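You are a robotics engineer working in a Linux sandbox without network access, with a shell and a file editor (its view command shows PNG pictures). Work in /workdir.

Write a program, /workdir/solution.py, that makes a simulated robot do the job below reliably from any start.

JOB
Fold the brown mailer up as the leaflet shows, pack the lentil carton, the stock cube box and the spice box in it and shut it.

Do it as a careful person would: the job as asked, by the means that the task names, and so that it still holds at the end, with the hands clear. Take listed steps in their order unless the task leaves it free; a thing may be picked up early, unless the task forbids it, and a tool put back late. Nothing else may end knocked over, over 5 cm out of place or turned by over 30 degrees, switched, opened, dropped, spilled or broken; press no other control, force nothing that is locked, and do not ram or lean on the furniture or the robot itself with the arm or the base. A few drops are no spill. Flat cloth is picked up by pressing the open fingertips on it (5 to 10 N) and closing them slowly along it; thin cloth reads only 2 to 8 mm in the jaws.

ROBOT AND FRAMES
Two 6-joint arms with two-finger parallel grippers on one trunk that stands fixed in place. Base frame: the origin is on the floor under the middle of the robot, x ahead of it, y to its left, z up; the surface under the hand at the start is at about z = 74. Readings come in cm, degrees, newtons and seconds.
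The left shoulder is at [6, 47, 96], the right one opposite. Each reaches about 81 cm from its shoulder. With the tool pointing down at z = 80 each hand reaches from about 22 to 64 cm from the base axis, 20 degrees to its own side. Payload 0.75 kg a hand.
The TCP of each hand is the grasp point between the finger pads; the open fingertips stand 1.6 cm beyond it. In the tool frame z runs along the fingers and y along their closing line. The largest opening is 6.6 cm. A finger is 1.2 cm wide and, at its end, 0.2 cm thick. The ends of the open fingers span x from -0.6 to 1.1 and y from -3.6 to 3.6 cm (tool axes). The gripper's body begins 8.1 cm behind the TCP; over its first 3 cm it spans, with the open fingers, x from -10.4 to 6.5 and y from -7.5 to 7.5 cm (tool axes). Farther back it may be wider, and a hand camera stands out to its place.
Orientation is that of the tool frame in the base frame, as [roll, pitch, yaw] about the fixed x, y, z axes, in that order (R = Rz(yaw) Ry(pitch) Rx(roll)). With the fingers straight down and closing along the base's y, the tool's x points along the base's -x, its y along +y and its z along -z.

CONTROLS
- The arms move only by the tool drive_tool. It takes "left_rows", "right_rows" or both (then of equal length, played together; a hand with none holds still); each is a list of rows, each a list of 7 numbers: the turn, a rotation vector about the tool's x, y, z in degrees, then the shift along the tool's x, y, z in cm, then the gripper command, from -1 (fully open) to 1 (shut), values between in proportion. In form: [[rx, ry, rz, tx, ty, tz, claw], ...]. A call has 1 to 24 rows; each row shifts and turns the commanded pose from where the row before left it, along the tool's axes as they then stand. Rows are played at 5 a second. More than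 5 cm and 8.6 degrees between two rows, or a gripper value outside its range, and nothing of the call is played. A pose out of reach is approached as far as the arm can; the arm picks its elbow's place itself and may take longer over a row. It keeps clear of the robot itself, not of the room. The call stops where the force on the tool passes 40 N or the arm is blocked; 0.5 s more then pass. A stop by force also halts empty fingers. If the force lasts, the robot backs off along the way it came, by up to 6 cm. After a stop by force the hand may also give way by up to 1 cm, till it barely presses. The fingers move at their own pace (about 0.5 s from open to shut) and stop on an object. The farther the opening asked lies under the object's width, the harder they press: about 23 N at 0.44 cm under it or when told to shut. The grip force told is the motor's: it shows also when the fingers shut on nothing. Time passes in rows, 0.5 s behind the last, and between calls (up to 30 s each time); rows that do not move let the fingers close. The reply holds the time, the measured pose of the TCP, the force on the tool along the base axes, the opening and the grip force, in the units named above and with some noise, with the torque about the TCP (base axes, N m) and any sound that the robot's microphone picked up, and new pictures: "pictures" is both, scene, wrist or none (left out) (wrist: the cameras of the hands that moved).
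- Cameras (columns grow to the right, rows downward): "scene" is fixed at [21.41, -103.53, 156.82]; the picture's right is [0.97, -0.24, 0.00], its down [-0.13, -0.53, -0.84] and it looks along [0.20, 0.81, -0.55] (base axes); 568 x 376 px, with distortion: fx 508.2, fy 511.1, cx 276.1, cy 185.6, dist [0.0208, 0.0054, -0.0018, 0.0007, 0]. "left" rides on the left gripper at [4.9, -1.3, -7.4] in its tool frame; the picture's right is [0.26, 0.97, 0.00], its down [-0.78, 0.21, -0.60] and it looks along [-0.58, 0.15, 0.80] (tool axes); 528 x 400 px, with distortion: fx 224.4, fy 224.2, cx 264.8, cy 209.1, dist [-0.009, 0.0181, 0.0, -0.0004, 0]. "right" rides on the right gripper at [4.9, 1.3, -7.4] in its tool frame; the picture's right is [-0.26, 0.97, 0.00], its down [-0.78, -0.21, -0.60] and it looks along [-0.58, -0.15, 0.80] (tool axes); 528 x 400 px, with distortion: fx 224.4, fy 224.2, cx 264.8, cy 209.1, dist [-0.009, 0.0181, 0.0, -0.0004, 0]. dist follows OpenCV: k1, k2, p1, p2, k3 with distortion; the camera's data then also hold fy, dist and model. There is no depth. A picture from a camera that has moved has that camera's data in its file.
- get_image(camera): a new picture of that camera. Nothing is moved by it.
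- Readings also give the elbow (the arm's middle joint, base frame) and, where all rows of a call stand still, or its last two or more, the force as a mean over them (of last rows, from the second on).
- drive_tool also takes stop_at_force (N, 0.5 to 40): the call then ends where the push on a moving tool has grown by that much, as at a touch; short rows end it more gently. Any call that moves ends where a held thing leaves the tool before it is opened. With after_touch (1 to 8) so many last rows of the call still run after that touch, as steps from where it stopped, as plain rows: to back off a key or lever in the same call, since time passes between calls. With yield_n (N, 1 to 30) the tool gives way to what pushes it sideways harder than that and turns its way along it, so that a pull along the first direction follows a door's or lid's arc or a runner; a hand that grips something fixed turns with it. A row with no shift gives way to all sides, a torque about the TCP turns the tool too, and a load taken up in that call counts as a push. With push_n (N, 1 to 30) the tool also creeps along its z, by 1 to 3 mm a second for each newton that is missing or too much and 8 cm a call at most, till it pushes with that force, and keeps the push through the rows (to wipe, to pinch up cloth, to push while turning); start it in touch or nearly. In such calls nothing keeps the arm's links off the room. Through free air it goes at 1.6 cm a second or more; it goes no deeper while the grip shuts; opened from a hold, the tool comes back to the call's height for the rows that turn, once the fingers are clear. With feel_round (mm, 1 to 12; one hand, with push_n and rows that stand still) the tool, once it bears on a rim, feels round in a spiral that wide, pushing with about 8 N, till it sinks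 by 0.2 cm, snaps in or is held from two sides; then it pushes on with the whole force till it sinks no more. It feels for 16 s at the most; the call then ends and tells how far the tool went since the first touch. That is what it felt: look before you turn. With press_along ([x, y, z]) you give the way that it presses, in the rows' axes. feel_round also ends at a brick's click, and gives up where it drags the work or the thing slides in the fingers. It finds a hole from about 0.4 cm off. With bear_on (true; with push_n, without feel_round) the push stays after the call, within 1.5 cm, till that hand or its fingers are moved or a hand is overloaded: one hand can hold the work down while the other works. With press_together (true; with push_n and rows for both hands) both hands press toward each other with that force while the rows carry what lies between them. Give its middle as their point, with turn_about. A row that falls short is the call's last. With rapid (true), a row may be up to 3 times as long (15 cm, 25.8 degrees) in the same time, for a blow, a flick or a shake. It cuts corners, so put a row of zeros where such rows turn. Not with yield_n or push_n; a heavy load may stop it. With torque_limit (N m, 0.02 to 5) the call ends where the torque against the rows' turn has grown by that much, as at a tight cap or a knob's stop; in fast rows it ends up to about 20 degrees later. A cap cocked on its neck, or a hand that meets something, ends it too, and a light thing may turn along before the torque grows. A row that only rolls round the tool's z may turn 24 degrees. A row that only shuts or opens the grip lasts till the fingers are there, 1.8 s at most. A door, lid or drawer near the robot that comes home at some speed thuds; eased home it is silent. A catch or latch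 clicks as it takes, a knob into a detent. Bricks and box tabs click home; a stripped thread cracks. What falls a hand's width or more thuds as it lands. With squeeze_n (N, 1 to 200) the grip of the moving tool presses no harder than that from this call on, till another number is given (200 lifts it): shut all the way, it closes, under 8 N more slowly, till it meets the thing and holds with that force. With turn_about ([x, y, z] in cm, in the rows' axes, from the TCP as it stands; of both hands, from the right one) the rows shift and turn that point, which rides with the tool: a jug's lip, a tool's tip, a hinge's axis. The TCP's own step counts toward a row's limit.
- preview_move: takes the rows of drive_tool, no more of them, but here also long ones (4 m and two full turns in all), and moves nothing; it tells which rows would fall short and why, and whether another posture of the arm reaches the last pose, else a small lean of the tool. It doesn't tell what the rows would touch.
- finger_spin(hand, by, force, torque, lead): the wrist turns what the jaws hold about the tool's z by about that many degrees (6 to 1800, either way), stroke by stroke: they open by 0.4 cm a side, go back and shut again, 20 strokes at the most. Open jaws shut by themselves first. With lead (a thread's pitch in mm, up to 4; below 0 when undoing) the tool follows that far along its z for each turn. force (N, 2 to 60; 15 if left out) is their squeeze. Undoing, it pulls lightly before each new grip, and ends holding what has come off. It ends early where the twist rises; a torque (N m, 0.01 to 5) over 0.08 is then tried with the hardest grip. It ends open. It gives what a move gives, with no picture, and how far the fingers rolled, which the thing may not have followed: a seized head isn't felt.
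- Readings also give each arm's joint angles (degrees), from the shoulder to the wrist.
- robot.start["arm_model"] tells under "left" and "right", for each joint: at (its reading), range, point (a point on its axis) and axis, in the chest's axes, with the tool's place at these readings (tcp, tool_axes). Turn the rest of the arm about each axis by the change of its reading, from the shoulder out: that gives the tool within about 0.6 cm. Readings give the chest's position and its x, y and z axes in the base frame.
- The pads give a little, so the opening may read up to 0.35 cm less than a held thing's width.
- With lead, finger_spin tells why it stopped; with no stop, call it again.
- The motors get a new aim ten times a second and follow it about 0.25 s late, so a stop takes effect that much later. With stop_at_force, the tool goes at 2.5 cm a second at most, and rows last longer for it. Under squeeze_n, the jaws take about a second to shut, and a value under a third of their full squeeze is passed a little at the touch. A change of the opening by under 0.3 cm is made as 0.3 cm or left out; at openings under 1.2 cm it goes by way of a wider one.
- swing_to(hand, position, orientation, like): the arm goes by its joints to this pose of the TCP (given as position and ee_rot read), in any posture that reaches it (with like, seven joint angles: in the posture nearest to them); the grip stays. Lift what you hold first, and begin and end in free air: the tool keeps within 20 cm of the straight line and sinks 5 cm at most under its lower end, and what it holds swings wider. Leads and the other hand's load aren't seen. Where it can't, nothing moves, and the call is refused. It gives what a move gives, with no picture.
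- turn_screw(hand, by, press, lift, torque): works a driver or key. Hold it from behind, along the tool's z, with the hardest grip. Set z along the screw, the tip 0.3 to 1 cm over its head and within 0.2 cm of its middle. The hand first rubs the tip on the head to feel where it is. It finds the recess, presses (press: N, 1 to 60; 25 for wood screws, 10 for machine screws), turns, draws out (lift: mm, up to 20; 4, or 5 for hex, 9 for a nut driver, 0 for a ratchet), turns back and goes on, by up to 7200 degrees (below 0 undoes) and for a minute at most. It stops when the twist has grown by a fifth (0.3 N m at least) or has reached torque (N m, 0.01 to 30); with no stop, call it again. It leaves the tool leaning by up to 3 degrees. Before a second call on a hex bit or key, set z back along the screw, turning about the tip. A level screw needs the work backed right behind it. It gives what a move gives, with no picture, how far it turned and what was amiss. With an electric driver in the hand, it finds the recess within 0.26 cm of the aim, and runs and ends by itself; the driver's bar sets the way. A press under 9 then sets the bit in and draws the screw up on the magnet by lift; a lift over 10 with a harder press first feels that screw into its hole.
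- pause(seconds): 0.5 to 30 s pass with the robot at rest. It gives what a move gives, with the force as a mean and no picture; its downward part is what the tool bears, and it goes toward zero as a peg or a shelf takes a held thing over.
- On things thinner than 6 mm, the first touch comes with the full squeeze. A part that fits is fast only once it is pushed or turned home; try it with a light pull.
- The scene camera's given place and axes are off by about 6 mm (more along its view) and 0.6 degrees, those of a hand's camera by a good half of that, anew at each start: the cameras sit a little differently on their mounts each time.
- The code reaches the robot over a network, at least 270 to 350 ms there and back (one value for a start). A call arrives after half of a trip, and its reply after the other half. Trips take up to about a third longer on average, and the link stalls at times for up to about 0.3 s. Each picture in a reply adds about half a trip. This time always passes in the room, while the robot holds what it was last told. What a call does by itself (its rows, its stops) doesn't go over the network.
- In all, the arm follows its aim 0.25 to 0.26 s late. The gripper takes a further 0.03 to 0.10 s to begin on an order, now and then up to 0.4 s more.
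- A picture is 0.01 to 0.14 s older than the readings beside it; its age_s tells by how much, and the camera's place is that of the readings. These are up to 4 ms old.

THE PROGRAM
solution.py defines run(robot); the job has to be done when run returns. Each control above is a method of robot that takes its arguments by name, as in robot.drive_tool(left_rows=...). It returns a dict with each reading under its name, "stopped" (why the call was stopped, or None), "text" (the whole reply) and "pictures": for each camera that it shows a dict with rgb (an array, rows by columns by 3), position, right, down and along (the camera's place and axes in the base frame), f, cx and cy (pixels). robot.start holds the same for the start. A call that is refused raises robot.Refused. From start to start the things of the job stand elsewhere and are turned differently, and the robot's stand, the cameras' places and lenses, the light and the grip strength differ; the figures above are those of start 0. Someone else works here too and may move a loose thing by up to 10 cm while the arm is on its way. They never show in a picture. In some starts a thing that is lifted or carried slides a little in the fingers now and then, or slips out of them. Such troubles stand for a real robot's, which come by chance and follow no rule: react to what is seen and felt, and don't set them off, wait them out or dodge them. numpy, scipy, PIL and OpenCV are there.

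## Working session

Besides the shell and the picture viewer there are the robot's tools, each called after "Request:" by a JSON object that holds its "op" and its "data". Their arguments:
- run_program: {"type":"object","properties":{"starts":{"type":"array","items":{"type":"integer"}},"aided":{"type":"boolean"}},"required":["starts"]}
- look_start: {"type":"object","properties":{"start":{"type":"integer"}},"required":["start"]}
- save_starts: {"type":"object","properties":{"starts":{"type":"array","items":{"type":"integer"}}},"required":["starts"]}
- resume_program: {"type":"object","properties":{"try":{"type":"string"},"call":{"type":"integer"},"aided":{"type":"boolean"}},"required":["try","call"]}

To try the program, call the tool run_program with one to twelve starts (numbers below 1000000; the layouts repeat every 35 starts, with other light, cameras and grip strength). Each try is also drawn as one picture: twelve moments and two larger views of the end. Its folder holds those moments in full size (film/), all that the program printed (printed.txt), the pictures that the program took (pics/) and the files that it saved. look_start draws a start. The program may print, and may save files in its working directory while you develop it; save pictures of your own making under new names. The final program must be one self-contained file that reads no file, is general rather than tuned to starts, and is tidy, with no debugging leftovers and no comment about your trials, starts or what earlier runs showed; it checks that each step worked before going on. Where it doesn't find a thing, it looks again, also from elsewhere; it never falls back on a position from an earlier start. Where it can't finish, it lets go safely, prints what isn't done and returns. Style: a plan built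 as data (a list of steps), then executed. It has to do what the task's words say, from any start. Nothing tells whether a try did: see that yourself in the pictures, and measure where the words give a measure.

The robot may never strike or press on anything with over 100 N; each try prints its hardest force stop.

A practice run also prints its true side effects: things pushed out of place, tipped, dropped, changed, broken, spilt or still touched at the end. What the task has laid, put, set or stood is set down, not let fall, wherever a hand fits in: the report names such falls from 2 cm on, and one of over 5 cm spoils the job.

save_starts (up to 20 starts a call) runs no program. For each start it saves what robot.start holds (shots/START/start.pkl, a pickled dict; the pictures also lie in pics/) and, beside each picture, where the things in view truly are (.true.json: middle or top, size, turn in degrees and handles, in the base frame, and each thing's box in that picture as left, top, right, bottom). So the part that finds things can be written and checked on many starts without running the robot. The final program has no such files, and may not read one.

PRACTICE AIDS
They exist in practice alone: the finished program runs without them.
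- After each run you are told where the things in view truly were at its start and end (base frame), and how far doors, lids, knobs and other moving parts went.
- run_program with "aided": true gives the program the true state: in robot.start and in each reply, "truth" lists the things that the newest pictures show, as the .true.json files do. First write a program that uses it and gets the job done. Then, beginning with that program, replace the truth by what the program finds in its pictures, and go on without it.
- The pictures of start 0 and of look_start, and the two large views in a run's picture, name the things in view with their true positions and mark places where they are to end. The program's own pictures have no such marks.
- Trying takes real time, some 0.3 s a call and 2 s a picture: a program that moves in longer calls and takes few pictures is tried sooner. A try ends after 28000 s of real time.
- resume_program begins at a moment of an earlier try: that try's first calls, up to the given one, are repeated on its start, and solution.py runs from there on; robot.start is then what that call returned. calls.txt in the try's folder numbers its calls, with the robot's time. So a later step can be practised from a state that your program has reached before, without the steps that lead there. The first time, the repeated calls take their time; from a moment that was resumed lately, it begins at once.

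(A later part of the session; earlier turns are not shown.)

```bash
cd /workdir && cat src/c_cam.py src/d_arm.py src/e_cell.py
```

```text
# ---------------------------------------------------------------- pictures

class Picture:
    """A picture with its lens.  Its frame (x right, y down, z along) is the best estimate so far."""

    def __init__(self, data, frame, hand=None, joints=None):
        self.rgb = np.asarray(data["rgb"], np.float32)
        self.focal = vec(data["f"], data.get("fy", data["f"]))
        self.centre = vec(data["cx"], data["cy"])
        self.dist = np.array(data.get("dist", np.zeros(5)), float)
        self.frame, self.hand, self.joints = frame, hand, joints
        self.size = vec(self.rgb.shape[1], self.rgb.shape[0])
        self.grey = self.rgb.mean(axis=2)
        self.warmth = (self.rgb[..., 0] - self.rgb[..., 2]) / (self.grey + 15)
        self.green = (self.rgb[..., 1] - (self.rgb[..., 0] + self.rgb[..., 2]) / 2) / (self.grey + 15)
        black = (self.rgb[..., 0] < 85) & (self.rgb[..., 0] - self.rgb[..., 2] < 12 + 0.3 * self.grey)
        robot = cv2.morphologyEx(black.astype(np.uint8), cv2.MORPH_OPEN, np.ones((6, 6), np.uint8))
        self.free = 1.0 - cv2.dilate(robot, np.ones((7, 7), np.uint8))
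        self.cool, self.warm = self.table_and_card_warmth()
        brown = np.clip(2 * (self.warmth - self.cool) / (self.warm - self.cool) - 1, -1, 1)
        self.brown = (brown * self.free * (abs(self.green) < 0.1)).astype(np.float32)

    def table_and_card_warmth(self):
        """The two colours that fill the work area, under this camera's colour cast."""
        pixels = np.stack(np.meshgrid(np.arange(4, self.size[0], 5), np.arange(4, self.size[1], 5)), axis=-1)
        spots = self.on_level(pixels, TABLE)
        warmth = self.sample(self.warmth, pixels)
        use = ((abs(spots[..., 0] - 41) < 23) & (abs(spots[..., 1]) < 34) & (self.sample(self.grey, pixels) > 105)
               & (abs(self.sample(self.green, pixels)) < 0.07) & (abs(warmth - 0.12) < 0.35))
        warmth, cool, warm = warmth[use], -0.04, 0.26
        for _ in range(4):
            low = warmth < cool + 0.14
            cool = np.median(warmth[low]) if low.sum() > 25 else cool
            warm = np.percentile(warmth[~low], 35) if (~low).sum() > 25 else cool + 0.3
        return cool, float(np.clip(warm, cool + 0.2, cool + 0.36))

    def on_level(self, pixels, z):
        rays = self.rays(pixels) @ self.frame.R.T
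        return self.frame.p + rays * ((z - self.frame.p[2]) / np.minimum(rays[..., 2:], -1e-3))

    def project(self, points, frame=None):
        q = (frame or self.frame).into(points)
        xy = q[..., :2] / np.maximum(q[..., 2:], 0.5)
        xy = xy / np.maximum(1, np.linalg.norm(xy, axis=-1, keepdims=True) / 2.0)
        x, y = xy[..., 0], xy[..., 1]
        k1, k2, p1, p2, k3 = self.dist
        r2 = x * x + y * y
        radial = 1 + r2 * (k1 + r2 * (k2 + r2 * k3))
        bent = np.stack([x * radial + 2 * p1 * x * y + p2 * (r2 + 2 * x * x),
                         y * radial + 2 * p2 * x * y + p1 * (r2 + 2 * y * y)], axis=-1)
        return bent * self.focal + self.centre

    def rays(self, pixels):
        """Unit directions through these pixels, in the camera's axes."""
        pixels = np.asarray(pixels, float)
        plain = ((pixels - self.centre) / self.focal).reshape(-1, 1, 2)
        xy = cv2.undistortPoints(plain, np.eye(3), self.dist).reshape(pixels.shape)
        return unit(np.concatenate([xy, np.ones_like(xy[..., :1])], axis=-1))

    def inside(self, pixels, margin=3):
        return ((pixels > margin) & (pixels < self.size - 1 - margin)).all(axis=-1)

    @staticmethod
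    def sample(image, pixels):
        return map_coordinates(image, [pixels[..., 1], pixels[..., 0]], order=1, mode="nearest")

    def normals(self, points, tangents, outward, frame=None):
        """Pixels of edge points, and the unit normals of the edge there that point outward."""
        pixels = self.project(points, frame)
        along = self.project(points + 0.01 * tangents, frame) - pixels + 1e-9
        normal = unit(along[:, ::-1] * (1, -1))
        side = ((self.project(points + 0.01 * outward, frame) - pixels) * normal).sum(axis=1)
        return pixels, normal * np.where(side < 0, -1, 1)[:, None]


def given_frame(data):
    return Frame(data["position"], nearest_rotation(np.array([data["right"], data["down"], data["along"]]).T))


def find_steps(profiles, offsets, width, allowed=None):
    """Where each profile falls most steeply (to a fraction of a sample), and by how much."""
    total = np.cumsum(np.pad(profiles, ((0, 0), (width + 1, width)), mode="edge"), axis=1)
    n = profiles.shape[1]
    fall = (total[:, width:width + n] - total[:, :n] - total[:, 2 * width + 1:] + total[:, width + 1:width + 1 + n]) / width
    score = fall * (1 - 0.35 * (offsets / offsets[-1]) ** 2)
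    best = np.clip((score if allowed is None else np.where(allowed, score, -1e3)).argmax(axis=1), 1, n - 2)
    rows = np.arange(len(best))
    a, b, c = (fall[rows, best + k] for k in (-1, 0, 1))
    fraction = np.clip((a - c) / (2 * np.minimum(a - 2 * b + c, -1e-9)), -1, 1)
    peak = (b >= a) & (b >= c) & (True if allowed is None else allowed[rows, best])
    return offsets[best] + fraction * (offsets[1] - offsets[0]), np.where(peak, b, 0.0)


def finger_edges(opening):
    """Points on the outline of both fingers as a hand camera sees it, in the tool's frame."""
    points, tangents, outward = [], [], []
    for s in (-1, 1):
        near, far, back, pad, middle = (vec(x, s * (opening / 2 + y), z) for x, y, z in (
            (0.892, 0.034, 1.737), (-0.094, -0.005, 1.643), (1.708, 1.663, -2.2), (-1.56, 0.383, -2.6),
            (0.3, 0.5, -0.5)))
        for a, b, shares in ((near, far, np.linspace(0.2, 0.8, 6)), (near, back, np.linspace(0.05, 0.95, 12)),
                             (far, pad, np.linspace(0.05, 0.95, 12))):
            for share in shares:
                points.append(a + share * (b - a))
                tangents.append(unit(b - a))
                outward.append(unit(points[-1] - middle))
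    return np.array(points), np.array(tangents), np.array(outward)


def fit_mount(picture, mount, opening):
    """Where the camera truly sits on the hand, from the dark fingers in its picture."""
    points, tangents, outward = finger_edges(opening)
    spread = vec(0.3, 0.3, 0.35, 0.22, 0.22, 0.22)
    change = np.zeros(6)
    for reach in (32, 24, 14, 8, 4, 3):
        pixels, normal = picture.normals(points, tangents, outward, mount.nudged(change))
        offsets = np.arange(-reach, reach + 0.1, 0.5)
        grey = picture.sample(picture.grey, pixels[:, None] + offsets[:, None] * normal[:, None])
        dark = np.roll(grey, 5, axis=1) < 80
        shift, fall = find_steps(-grey, offsets, 3, dark if reach > 4 else None)
        seen = pixels + shift[:, None] * normal
        weight = (fall > 25) / 0.4

        def gaps(x):
            return ((picture.project(points, mount.nudged(x)) - seen) * normal).sum(axis=1)
        for _ in range(3):
            robust = weight / np.sqrt(1 + (gaps(change) / (0.2 * reach)) ** 2)
            change, _ = least_squares(lambda x: np.r_[gaps(x) * robust, x / spread], change, 1)
    return mount.nudged(change), np.mean((weight > 0) & (abs(gaps(change)) < 1))


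def skyline(picture, box, angles, camera):
    """The edge points of the mailer that this picture should show against the background."""
    frames = panel_frames(angles)
    eye = box.into(camera.p)
    names, flat, points, tangents, outward = [], [], [], [], []
    for name, frame in frames.items():
        edge, normal = EDGES[name]
        names += [name] * len(edge)
        tangent = np.cross(normal, [0, 0, 1])
        sight = unit(edge - frame.into(eye))
        across = unit(np.cross(sight, tangent))
        across *= np.where((across * normal).sum(axis=1) < 0, -1, 1)[:, None]
        facing = (sight * normal).sum(axis=1) < 0
        lift = np.sign(across[:, 2]) * np.where(facing, 0.25, 1.0) * CARD / 2
        flat.append(edge + lift[:, None] * vec(0, 0, 1))
        points.append(frame.out(flat[-1]))
        tangents.append(tangent @ frame.R.T)
        outward.append(across @ frame.R.T)
    flat, points, tangents, outward = map(np.concatenate, (flat, points, tangents, outward))
    distance = np.linalg.norm(points - eye, axis=1)
    keep = picture.inside(picture.project(box.out(points), camera))
    for gap in (0.25, 0.6):
        keep &= np.isinf(first_hit(frames, eye, unit(points + gap * outward - eye))[0])
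    keep &= abs(first_hit(frames, eye, unit(points - 0.3 * outward - eye))[0] - distance) < 3
    return np.array(names)[keep], flat[keep], points[keep], tangents[keep], outward[keep]


def measure_skyline(picture, box, angles, reach, camera):
    """Looks along the edge normals for the step from brown card to the cooler background."""
    names, flat, points, tangents, outward = skyline(picture, box, angles, camera)
    if not len(names):
        return names, flat, np.zeros((0, 2)), np.zeros((0, 2))
    pixels, normal = picture.normals(box.out(points), tangents @ box.R.T, outward @ box.R.T, camera)
    offsets = np.arange(-reach - 1, reach + 1.1, 0.5)
    line = pixels[:, None] + offsets[:, None] * normal[:, None]
    warmth = picture.sample(picture.warmth, line)
    clear = (picture.sample(picture.free, line) > 0.99) & picture.inside(line)
    shift, fall = find_steps(np.clip(warmth, picture.cool, picture.warm), offsets, 4, clear)
    good = fall > 0.4 * (picture.warm - picture.cool)
    return names[good], flat[good], (pixels + shift[:, None] * normal)[good], normal[good]


# ---------------------------------------------------------------- arms

JOINTS = [0, 1, 3, 4, 5, 6]
TIP = Frame([0.4, 0, 1.68])
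WIDEST = 6.6
FRICTION = vec(0.15, 0, 0.38, 0.17, 0.21, 0.12)
FRICTION_PER_LEVER = vec(0, 0.0165, 0, 0, 0, 0)
SAG_PER_LEVER = vec(0, 0.022, 0.016, 0.047, 0.025, 0)
STIFFNESS = vec(110, 670, 575, 200, 95, 26)


def read_frame(reply, hand):
    roll, pitch, yaw = reply[hand + "_ee_rot"]
    return Frame(reply[hand + "_position"], rot_z(yaw) @ rot_y(pitch) @ rot_x(roll))


def roll_pitch_yaw(R):
    return np.degrees([np.arctan2(R[2, 1], R[2, 2]), -np.arcsin(R[2, 0]), np.arctan2(R[1, 0], R[0, 0])]).tolist()


class Arm:
    """The kinematics of one arm, and what has been learnt about how far its readings are off."""

    def __init__(self, hand, start):
        model = start["arm_model"][hand]
        chest = Frame(start["chest position"], nearest_rotation(np.array(start["chest axes"]).T))
        self.hand = hand
        self.rest = np.array(model["at"])[JOINTS]
        self.limits = np.array(model["range"])[JOINTS]
        self.points = chest.out(np.array(model["point"])[JOINTS])
        self.axes = unit(np.array(model["axis"])[JOINTS] @ chest.R.T)
        self.rest_tool = chest @ Frame(model["tcp"], nearest_rotation(np.array(model["tool_axes"]).T))
        self.errors = np.zeros(12)
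        self.joints = self.rest
        self.read(start)
        self.mount = self.nominal(self.joints).inverse() @ given_frame(start["pictures"][hand])
        self.command = read_frame(start, hand)
        self.aim = self.joints.copy()
        self.lag = np.zeros(6)
        self.push = np.zeros(3)
        self.opening = WIDEST

    def read(self, reply):
        guess = np.array(reply[self.hand + "_joint angles"])[JOINTS]
        exact, _ = self.solve(read_frame(reply, self.hand), guess)
        self.joints = exact if abs(exact - guess).max() < 1 else guess
        self.width = reply[self.hand + "_width"]
        self.force = np.array(reply[self.hand + "_wrist_force"])

    def chain(self, joints):
        frame, points, axes = Frame(), [], []
        for point, axis, angle in zip(self.points, self.axes, joints - self.rest):
            points.append(frame.out(point))
            axes.append(frame.R @ axis)
            R = turn(axis * angle)
            frame = frame @ Frame(point - R @ point, R)
        return frame @ self.rest_tool, np.array(points), np.array(axes)

    def nominal(self, joints):
        return self.chain(joints)[0]

    def solve(self, tool, joints):
        """Joint angles near the given ones that put the tool there, and by how much they miss."""
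        for _ in range(60):
            now, points, axes = self.chain(joints)
            miss = np.r_[tool.p - now.p, 20 * np.radians(rotvec(tool.R @ now.R.T))]
            if np.linalg.norm(miss) < 0.003:
                break
            J = np.r_[np.cross(axes, now.p - points).T, 20 * axes.T]
            step = np.degrees(np.linalg.solve(J.T @ J + 0.3 * np.eye(6), J.T @ miss))
            joints = np.clip(joints + step * min(1, 15 / abs(step).max()), *self.limits.T)
        return joints, np.linalg.norm(miss)

    def levers(self, joints):
        """The lever of the hand's weight about each joint."""
        tool, points, axes = self.chain(joints)
        return (np.cross(tool.out([0, 0, -10]) - points, [0, 0, -1]) * axes).sum(axis=1)

    def friction(self, joints):
        """By how much each joint trails its command."""
        return FRICTION + FRICTION_PER_LEVER * abs(self.levers(joints))

    def lead(self, lag, joints, new):
        """How far the command has to be ahead of each joint after this step."""
        friction = self.friction(new)
        return np.clip(lag + 8 * (new - joints), -friction, friction)

    def slip(self, joints, errors):
        """True minus read joint angles: an offset for each, and a sag that grows with the lever of the hand."""
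        sag = np.zeros(6)
        sag[[1, 2, 4]] = errors[6:9] * self.levers(joints)[[1, 2, 4]] / (50, 30, 10)
        return errors[:6] + sag

    def true_tool(self, joints, errors=None):
        errors = self.errors if errors is None else errors
        return self.nominal(joints + self.slip(joints, errors)) @ Frame(errors[9:12])

    def joints_for(self, tip, near):
        """The readings at which the fingertips truly stand there."""
        true, miss = self.solve(tip @ TIP.inverse() @ Frame(-self.errors[9:12]), near + self.slip(near, self.errors))
        return true - self.slip(true - self.errors[:6], self.errors), miss

    def command_for(self, joints, lag, push):
        """The pose to ask for, so that the soft joints come to these angles and the tips push with that force."""
        tool, points, axes = self.chain(joints)
        give = np.cross(axes, tool.out(TIP.p) - points) @ push / STIFFNESS
        return self.nominal(joints + lag - SAG_PER_LEVER * self.levers(joints) + give)

    @property
    def tip(self):
        return self.true_tool(self.joints) @ TIP


# ---------------------------------------------------------------- moving and looking

class Goal:
    """Where the fingertips are to be, how far open, how fast they go there (cm a row) and their push (N)."""

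    def __init__(self, tip, opening=None, pace=2.5, push=(0, 0, 0)):
        self.tip, self.opening, self.pace, self.push = tip, opening, pace, np.asarray(push, float)


class Cell:
    """The robot, with its estimates of its own errors and of where the mailer is."""

    def __init__(self, robot):
        self.robot = robot
        self.reply = robot.start
        self.arms = {hand: Arm(hand, robot.start) for hand in HANDS}
        self.scene = given_frame(robot.start["pictures"]["scene"])
        self.box = None
        self.angles = {}
        self.views = []

    def take(self, reply):
        if "left_position" in reply:
            self.reply = reply
            for arm in self.arms.values():
                arm.read(reply)
        return reply

    def picture(self, camera, reply=None):
        data = (reply or self.take(self.robot.get_image(camera=camera)))["pictures"][camera]
        if camera == "scene":
            return Picture(data, self.scene)
        arm = self.arms[camera]
        return Picture(data, arm.true_tool(arm.joints) @ arm.mount, camera, arm.joints)

    def planned_tip(self, hand):
        arm = self.arms[hand]
        return arm.true_tool(arm.aim) @ TIP

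    def sample_paths(self, paths):
        """One (tip, opening, push) a row for each hand; the hands pass their n-th goals together."""
        rows = {hand: [] for hand in paths}
        last = {hand: (self.planned_tip(hand), self.arms[hand].opening, self.arms[hand].push) for hand in paths}
        for index in range(max(map(len, paths.values()))):
            goals = {hand: path[min(index, len(path) - 1)] for hand, path in paths.items()}
            count = 1
            for hand, goal in goals.items():
                tip, _, push = last[hand]
                swing = np.linalg.norm(rotvec(tip.R.T @ goal.tip.R)) / min(7.0, 2 + 3 * goal.pace)
                travel = np.linalg.norm(goal.tip.p - tip.p) / goal.pace
                count = max(count, int(np.ceil(max(travel, swing, np.linalg.norm(goal.push - push) / 3) - 1e-6)))
            for hand, goal in goals.items():
                tip, opening, push = last[hand]
                last[hand] = (goal.tip, opening if goal.opening is None else goal.opening, goal.push)
                rows[hand] += [(tip.toward(goal.tip, share), last[hand][1], push + share * (goal.push - push))
                               for share in np.arange(1, count + 1) / count]
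        return rows

    def play(self, commands, **options):
        """Sends the hands through these commanded (frame, opening) pairs; returns why it stopped, if it did."""
        for first in range(0, len(next(iter(commands.values()))), 24):
            rows = {}
            for hand, frames in commands.items():
                arm, rows[hand + "_rows"] = self.arms[hand], []
                for frame, opening in frames[first:first + 24]:
                    step = arm.command.inverse() @ frame
                    spin = rotvec(step.R)
                    share = min(1, 8.5 / max(np.linalg.norm(spin), 1e-9), 4.9 / max(np.linalg.norm(step.p), 1e-9))
                    row = np.r_[share * spin, share * step.p, np.clip(1 - 2 * opening / WIDEST, -1, 1)]
                    rows[hand + "_rows"].append([float(v) for v in row])
                    arm.command, arm.opening = arm.command.nudged(np.r_[row[3:6], row[:3]]), opening
            reply = self.take(self.robot.drive_tool(pictures="none", **rows, **options))
            if reply["stopped"] or "out of reach" in reply["text"]:
                for hand in HANDS if reply["stopped"] else commands:
                    arm = self.arms[hand]
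                    arm.command, arm.aim = read_frame(reply, hand), arm.joints
                    arm.lag, arm.push = np.zeros(6), np.zeros(3)
                return reply["stopped"] or "out of reach"
        return None

    def move(self, settle=0, **given):
        """Moves through a list of goals for each hand named, leading each joint by its friction."""
        paths = {hand: given.pop(hand) for hand in HANDS if hand in given}
        commands, ends = {}, {}
        for hand, rows in self.sample_paths(paths).items():
            arm, commands[hand] = self.arms[hand], []
            joints, lag = arm.aim, arm.lag
            for tip, opening, push in rows:
                new, miss = arm.joints_for(tip, joints)
                if miss > 0.5:
                    raise Failed(f"the {hand} hand cannot reach {np.round(tip.p, 1)}")
                joints, lag = new, arm.lead(lag, joints, new)
                commands[hand].append((arm.command_for(joints, lag, push), opening))
            ends[hand] = (joints, lag, push)
        for hand, end in ends.items():
            self.arms[hand].aim, self.arms[hand].lag, self.arms[hand].push = end
        stopped = self.play(commands, **given)
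        if settle and not stopped:
            self.settle(paths, settle)
        return stopped

    def swing(self, hand, tip, wrist=1):
        """Goes there by the joints, with the wrist bent the usual way (1) or the other way (-1)."""
        arm = self.arms[hand]
        for roll in (0, -120, 120):
            joints, miss = arm.joints_for(tip, vec(35, 30, 110, 30 if wrist > 0 else -90, 45 * wrist, roll))
            if miss < 0.1 and joints[4] * wrist > 0:
                break
        else:
            raise Failed(f"the {hand} hand cannot reach {np.round(tip.p, 1)}")
        lag = arm.lead(0, arm.joints, joints)
        command = arm.command_for(joints, lag, np.zeros(3))
        self.take(self.robot.swing_to(hand=hand, position=command.p.tolist(), orientation=roll_pitch_yaw(command.R),
                                      like=np.insert(joints, 2, 0).tolist()))
        arm.command, arm.aim, arm.lag, arm.push = command, joints, lag, np.zeros(3)

    def settle(self, hands, tolerance):
        """Pushes the joints that friction has left short of their aim."""
        for _ in range(5):
            commands = {}
            for hand in hands:
                arm = self.arms[hand]
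                if np.linalg.norm(arm.tip.p - self.planned_tip(hand).p) > tolerance:
                    short, friction = arm.aim - arm.joints, arm.friction(arm.aim)
                    leading = np.sign(short) * arm.lag > 0.6 * friction
                    pushed = np.where(leading, arm.lag + short, 0.85 * np.sign(short) * friction)
                    arm.lag = np.clip(np.where(abs(short) > 0.04, pushed, arm.lag), -friction - 1, friction + 1)
                    commands[hand] = [(arm.command_for(arm.aim, arm.lag, arm.push), arm.opening)]
            if not commands or self.play(commands):
                return


def tool_axes(pointing, camera_side):
    """The tool's axes with the fingers pointing that way and the hand camera toward that side."""
    z = unit(pointing)
    y = unit(np.cross(z, camera_side))
    return np.array([np.cross(y, z), y, z]).T


def posture(heading, lean=0.0, roll=0.0):
    """Fingers leaning by `lean` toward `heading` with the camera behind them, then rolled about themselves."""
    return rot_z(heading) @ rot_y(-lean) @ np.diag([-1.0, 1, -1]) @ rot_z(roll)


MIRROR = np.diag([1.0, -1, 1])


def sided(hand, p, R):
    """A pose written for the right hand, or its mirror image for the left."""
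    return Frame(p, R) if hand == "right" else Frame(MIRROR @ np.asarray(p, float), MIRROR @ R @ MIRROR)
```

```bash
cd /workdir && cat src/f_find.py src/g_track.py src/dev.py
```

```text
# ---------------------------------------------------------------- finding the blank, and calibrating on it

def top_view(picture, z, step):
    """The pixels of a grid on a level plane, with which of them the picture shows."""
    x, y = np.meshgrid(np.arange(5, 80, step), np.arange(-50, 50, step), indexing="ij")
    grid = np.stack([x, y, np.full_like(x, z)], axis=-1)
    pixels = picture.project(grid)
    return grid, pixels, picture.inside(pixels) & (picture.sample(picture.free, pixels) > 0.99)


def find_blank(pictures):
    """The place of the flat blank that best matches the brown in these pictures, and how well it does."""
    step, evidence = 0.5, 0
    for picture in pictures:
        grid, pixels, shown = top_view(picture, TABLE + CARD, step)
        brown = (picture.sample(picture.warmth, pixels) - picture.cool) / (picture.warm - picture.cool)
        brown[(abs(picture.sample(picture.green, pixels)) > 0.09) | (brown > 2.2)] = 0
        evidence = evidence + shown * np.clip(2 * brown - 1, -1, 1)
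    evidence = np.pad(np.clip(evidence, -1, 1), 64).astype(np.float32)
    x, y = np.meshgrid(*[np.arange(-64, 65) * step] * 2, indexing="ij")
    best = (-1, None)
    for yaw in np.arange(-60, 61, 2.0):
        flat = np.stack([x, y, 0 * x], axis=-1) @ rot_z(yaw)
        card = np.any([in_panel(name, flat) for name in PANELS], axis=0).astype(np.uint8)
        rim = cv2.dilate(card, np.ones((9, 9), np.uint8)) - card
        match = cv2.matchTemplate(evidence, card.astype(np.float32) - rim, cv2.TM_CCORR) / (card.sum() + rim.sum())
        index = np.unravel_index(match.argmax(), match.shape)
        if match[index] > best[0]:
            best = (match[index], on_table(*grid[index][:2], yaw))
    return best[1], best[0]


def fit_camera(picture, box, angles, spread, reaches):
    """Moves the picture's frame till the mailer's edges fit; returns the fit's information and its size."""
    start, change = picture.frame, np.zeros(6)
    for reach in reaches:
        _, flat, seen, normal = measure_skyline(picture, box, angles, reach, picture.frame)
        points = box.out(flat)

        def gaps(x):
            return ((picture.project(points, start.nudged(x)) - seen) * normal).sum(axis=1)
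        for _ in range(3):
            weight = 1 / (1 + (gaps(change) / (0.25 * reach)) ** 2)
            change, information = least_squares(lambda x: np.r_[gaps(x) * weight, x / spread], change, 1)
        picture.frame = start.nudged(change)
    return information, int((abs(gaps(change)) < 0.7).sum())


def add_view(cell, picture, rough):
    """Keeps a picture of the flat blank for the calibration, if enough of its outline fits."""
    spread = vec(0.8, 0.8, 0.8, 2.5, 2.5, 2.5) if rough else vec(0.4, 0.4, 0.4, 1, 1, 1)
    information, count = fit_camera(picture, cell.box, {}, spread, (24, 16, 10, 6, 3, 3) if rough else (10, 6, 3, 3))
    if count >= 50:
        floor = np.diag(vec(0.05, 0.05, 0.05, 0.15, 0.15, 0.15) ** 2) * (1 if picture.hand else 0.05)
        weight = np.linalg.cholesky(np.linalg.inv(np.linalg.inv(information) + floor)).T
        cell.views.append((picture.hand, picture.joints, cell.box.inverse() @ picture.frame, weight))
    return count >= 50


def calibrate(cell):
    """Fits both arms' errors, the scene camera and the blank's place to all views of the flat blank."""
    scene = given_frame(cell.robot.start["pictures"]["scene"])
    spread = np.r_[np.tile([1.0, 1.0, 1.2, 2.5, 2.0, 2.5, 0.3, 0.3, 0.3, 0.06, 0.06, 0.12], 2),
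                   [0.5, 0.5, 0.8, 0.4, 0.4, 0.4], [20, 20, 40]]
    start = cell.box

    def unpack(x):
        return {"left": x[:12], "right": x[12:24]}, scene.nudged(x[24:30]), start.nudged([*x[30:32], 0, 0, 0, x[32]])

    def misfits(x):
        errors, scene_frame, box = unpack(x)
        result = []
        for hand, joints, seen, weight in cell.views:
            arm = cell.arms.get(hand)
            camera = arm.true_tool(joints, errors[hand]) @ arm.mount if hand else scene_frame
            gap = (box @ seen).inverse() @ camera
            result.append(weight @ np.r_[gap.p, rotvec(gap.R)])
        return np.array(result)

    x, trust = np.zeros(33), np.ones((len(cell.views), 1))
    for _ in range(4):
        x, _ = least_squares(lambda x: np.r_[(misfits(x) * trust).ravel(), x / spread], x, 1)
        sizes = np.linalg.norm(misfits(x), axis=1, keepdims=True)
        trust = 1 / np.sqrt(1 + (sizes / 6) ** 2)
    errors, cell.scene, cell.box = unpack(x)
    for hand, arm in cell.arms.items():
        arm.errors = errors[hand]
    return sizes.ravel()


LOOKOUTS = [((-2, -17, 19), (50, -5, 0)), ((0, -15, 9), (90, 0, 0)), ((-1, -12, 9), (90, 35, 70)),
            ((-4, -8, 9), (10, 20, 0)), ((2, -10, 9), (70, 35, -60))]


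def survey(cell):
    """Finds the blank and learns each arm's errors from several views of it."""
    start = cell.robot.start
    for hand, arm in cell.arms.items():
        arm.mount, share = fit_mount(cell.picture(hand, start), arm.mount, arm.width)
        if share < 0.5:
            raise Failed(f"the {hand} camera does not show its fingers")
    pictures = [cell.picture(camera, start) for camera in ("scene", *HANDS)]
    cell.box, match = find_blank(pictures)
    for picture in pictures:
        add_view(cell, picture, True)
    calibrate(cell)
    for hand, arm in cell.arms.items():
        cell.swing(hand, arm.tip)
    for number, (p, angles) in enumerate(LOOKOUTS):
        centre = on_table(min(cell.box.p[0], 34), cell.box.p[1] / 2, 0)
        cell.move(**{hand: [Goal(centre @ sided(hand, p, posture(*angles)), WIDEST, 4)] for hand in HANDS})
        for hand in HANDS:
            add_view(cell, cell.picture(hand), number < 2)
        sizes = calibrate(cell)
    return match, sizes



# ---------------------------------------------------------------- following the mailer as it is folded

RIMS = {name: np.concatenate([np.linspace([*a, CARD / 2], [*b, CARD / 2], 1 + int(np.hypot(*np.subtract(b, a)) / 3),
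                                          endpoint=False) for a, b in zip(panel[3], np.roll(panel[3], -1, axis=0))])
        for name, panel in PANELS.items()}
RIM_ENDS = np.cumsum([len(rim) for rim in RIMS.values()])[:-1]


def shifted(box, x):
    return Frame(box.p + vec(x[0], x[1], 0), rot_z(x[2]) @ box.R)


def brown_covered(pictures, box, angles):
    """The brown area (cm2) that the mailer would cover in these pictures, less the area of other colours."""
    frames = panel_frames(angles)
    points = box.out(np.concatenate([frames[name].out(rim) for name, rim in RIMS.items()]))
    total = 0.0
    for picture in pictures:
        brown = picture.brown[::2, ::2]
        mask = np.zeros(brown.shape, np.uint8)
        for rim in np.split(np.round(8 * picture.project(points)).astype(np.int32), RIM_ENDS):
            cv2.fillPoly(mask, [rim], 1, shift=4)
        total += brown[mask > 0].sum() * (2 * np.linalg.norm(picture.frame.p - box.p) / picture.focal[0]) ** 2
    return total


def rough_fit(pictures, box, angles, doubts):
    """Climbs to the place and angles that cover most brown; very doubtful angles are tried over their whole range."""
    names = list(doubts)
    spread = np.r_[2.0, 2.0, 6.0, [doubts[name] for name in names]]
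    start = np.r_[0.0, 0.0, 0.0, [angles.get(name, 0.0) for name in names]]

    def score(x):
        fit = brown_covered(pictures, shifted(box, x), {**angles, **dict(zip(names, x[3:]))})
        return fit - 1.5 * np.minimum(((x - start) / spread) ** 2, 3).sum()

    best, x = score(start), start
    for scale in (2, 1, 1, 0.5, 0.25):
        for _ in range(5):
            before = best
            for index, step in enumerate(scale * np.r_[1.5, 1.5, 4, np.full(len(names), 6)]):
                values = [x[index] - step, x[index] + step]
                if spread[index] >= 25 and scale >= 1:
                    values = np.arange(-10, 111, 8)
                elif index >= 3 and scale > 1:
                    values = []
                for value in values:
                    trial = np.r_[x[:index], value, x[index + 1:]]
                    result = score(trial)
                    if result > best:
                        best, x = result, trial
            if best < before + 2:
                break
    return shifted(box, x), {**angles, **dict(zip(names, x[3:]))}


def fine_fit(pictures, box, angles, expected, doubts):
    """Fits the place and the angles to the edges against the background; also tells how many edge points fit."""
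    names = list(doubts)
    count = 3 + len(names)
    wobble = [[0.12] * 3 + [0.35] * 3 if picture.hand else [0.05] * 3 + [0.04] * 3 for picture in pictures]
    spread = np.concatenate([[1.0, 1.0, 3.0], [doubts[name] for name in names], *wobble])
    prior = np.zeros(len(spread))
    prior[3:count] = [expected.get(name, 0.0) for name in names]
    x = np.zeros(len(spread))
    x[3:count] = [angles.get(name, 0.0) for name in names]
    cameras = [picture.frame for picture in pictures]

    def unpack(x):
        return shifted(box, x), {**angles, **dict(zip(names, x[3:count]))}, [
            camera.nudged(six) for camera, six in zip(cameras, x[count:].reshape(-1, 6))]

    def gaps(x):
        place, folds, frames = unpack(x)
        panels, result = panel_frames(folds), []
        for picture, frame, (owners, flat, seen, normal) in zip(pictures, frames, edges):
            points = flat.copy()
            for name in set(owners):
                points[owners == name] = panels[name].out(flat[owners == name])
            result.append(((picture.project(place.out(points), frame) - seen) * normal).sum(axis=1))
        return np.concatenate(result)

    for reach in (4.0, 2.5, 2.0):
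        place, folds, frames = unpack(x)
        edges, scale = [], []
        for picture, frame in zip(pictures, frames):
            size = 3 if picture.hand else 1
            edges.append(measure_skyline(picture, place, folds, reach * size, frame))
            scale += [0.3 * reach * size] * len(edges[-1][0])
        scale = np.array(scale)
        for _ in range(2):
            weight = 1 / (scale * (1 + (gaps(x) / scale) ** 2))
            x, information = least_squares(lambda x: np.r_[gaps(x) * weight, (x - prior) / spread], x, 1)
    place, folds, _ = unpack(x)
    return place, folds, np.sqrt(np.diag(np.linalg.inv(information)))[:count], int((abs(gaps(x)) < scale).sum())


# ================= dev harness
import pickle, traceback, base64, zlib
np.set_printoptions(linewidth=200, suppress=True, precision=1)
LOG = []
SHORT = {'front wall':'F','back wall':'B','lid':'lid','tuck flap':'flap'}
LONG = {'front wall':'front','back wall':'back','lid':'lid','tuck flap':'flap'}
for _h in HANDS:
    for _a,_b,_c in (('front ear','fe','front ear'),('back ear','be','back ear'),('outer wall','o','outer'),('wall top','t','top'),('inner wall','i','inner'),('lid wing','w','wing')):
        SHORT[_h+' '+_a]=_h[0].upper()+_b; LONG[_h+' '+_a]=_h+' '+_c
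class Counted:
    def __init__(s,robot,n): s.r,s.n,s.start,s.Refused=robot,n,robot.start,robot.Refused
    def __getattr__(s,k):
        f=getattr(s.r,k)
        def g(**a):
            s.n+=1; r=f(**a); i=r['text'].find('heard:')
            if i>=0: print('   ',r['text'][i:i+60].split('\n')[0])
            return r
        return g
def truth_of(reply): return {t['name']:t for t in reply.get('truth',[])}
def true_box(T):
    m=T.get('brown mailer')
    if not m: return None
    ys=[m['yaw']+90]
    for k,off in (('front wall',-90),('back wall',90),('left outer wall',0),('right outer wall',180)):
        t=T.get('brown mailer '+k)
        if t: ys.append((np.degrees(np.arctan2(t['axis'][1],t['axis'][0]))+off-ys[0]+180)%360-180+ys[0])
    return on_table(*m['centre'][:2],np.mean(ys))
def show(cell, tag, cams=('scene',), sync=True):
    T={}
    for c in cams:
        r=cell.take(cell.robot.get_image(camera=c)); T.update(truth_of(r))
        pic=cell.picture(c,r)
        LOG.append(dict(tag=str(tag),cam=c,data=r['pictures'][c],frame=(pic.frame.p,pic.frame.R),box=(cell.box.p,cell.box.R),truth=truth_of(r),angles=dict(cell.angles),gauge=(cell.gauge.p,cell.gauge.R) if hasattr(cell,'gauge') else None,tips={h:(a.tip.p,a.tip.R,a.width) for h,a in cell.arms.items()}))
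    m=T.get('brown mailer'); b=true_box(T)
    cell.true={v:T['brown mailer '+k]['now'] for k,v in LONG.items() if 'brown mailer '+k in T}
    s=' '.join(f"{v}={T['brown mailer '+k]['now']:.0f}" for k,v in SHORT.items() if 'brown mailer '+k in T and abs(T['brown mailer '+k]['now'])>=1)
    if b is not None:
        if not hasattr(cell,'gauge'): cell.gauge=cell.box@b.inverse()
        if sync: cell.box=cell.gauge@b
    print(f"[{tag}]", (f"{m['centre']} {rotvec(b.R)[2]:.1f}"+(f" t{m['tilt']}" if m['tilt'] else '') if m else ''), s)
    return T
def where(cell, tag='', hands=HANDS):
    print('  ',tag,' | '.join(f"{h[0]} {cell.box.into(cell.arms[h].tip.p)} e{cell.box.R.T@(cell.arms[h].tip.p-cell.planned_tip(h).p)} w{cell.arms[h].width} F{cell.arms[h].force.round(0)}" for h in hands), cell.reply['stopped'] or '')
def checkpoint(cell,name):
    d={k:v for k,v in cell.__dict__.items() if k not in('robot','reply')}
    class P(pickle.Pickler):
        def persistent_id(s,o):
            if isinstance(o,(Frame,Arm)) or type(o).__name__ in ('Item',): return (type(o).__name__,o.__dict__)
    with open(f'state_{name}.pkl','wb') as f: P(f).dump((cell.robot.n,d))
    print(f'== checkpoint {name}: call {cell.robot.n}')
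def restore(robot,blob):
    import io
    class U(pickle.Unpickler):
        def persistent_load(s,p):
            o=object.__new__(globals()[p[0]]); o.__dict__.update(p[1]); return o
    n,d=U(io.BytesIO(zlib.decompress(base64.b64decode(blob)))).load()
    cell=object.__new__(Cell); cell.__dict__.update(d); cell.robot=Counted(robot,n); cell.reply=robot.start; cell.take(robot.start)
    return cell
STATE=None
def run(robot):
    cell=restore(robot,STATE) if STATE else Cell(Counted(robot,0))
    try: experiment(cell)
    except Exception: print([l.strip()[-40:] for l in traceback.format_exc().split('\n') if 'File' in l or 'Error' in l or 'Failed:' in l][1:])
    pickle.dump(LOG,open('log.pkl','wb'))
def at(cell,hand,p,angles,opening=None,pace=2.5,finger=0,w=None,push=(0,0,0)):
    R=posture(*angles) if len(np.shape(angles))==1 else angles
    p=np.array(p,float)-R[:,1]*finger*(opening if w is None else w or 0)/2 if finger else np.array(p,float)
    return Goal(cell.box@sided(hand,p,R),opening,pace,cell.box.R@sided(hand,push,R).p)
def go(cell,**k):
    s=cell.move(**k)
    if s and 'held thing' in s: print('   (left the tool)'); return s
    if s: t=cell.reply['text']; i=t.find('out of reach'); print('   STOP',s[:90],t[max(0,i-150):i+250] if i>=0 else ''); where(cell); show(cell,'stop',('scene','left','right')); raise Failed('stop')
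    return s
```

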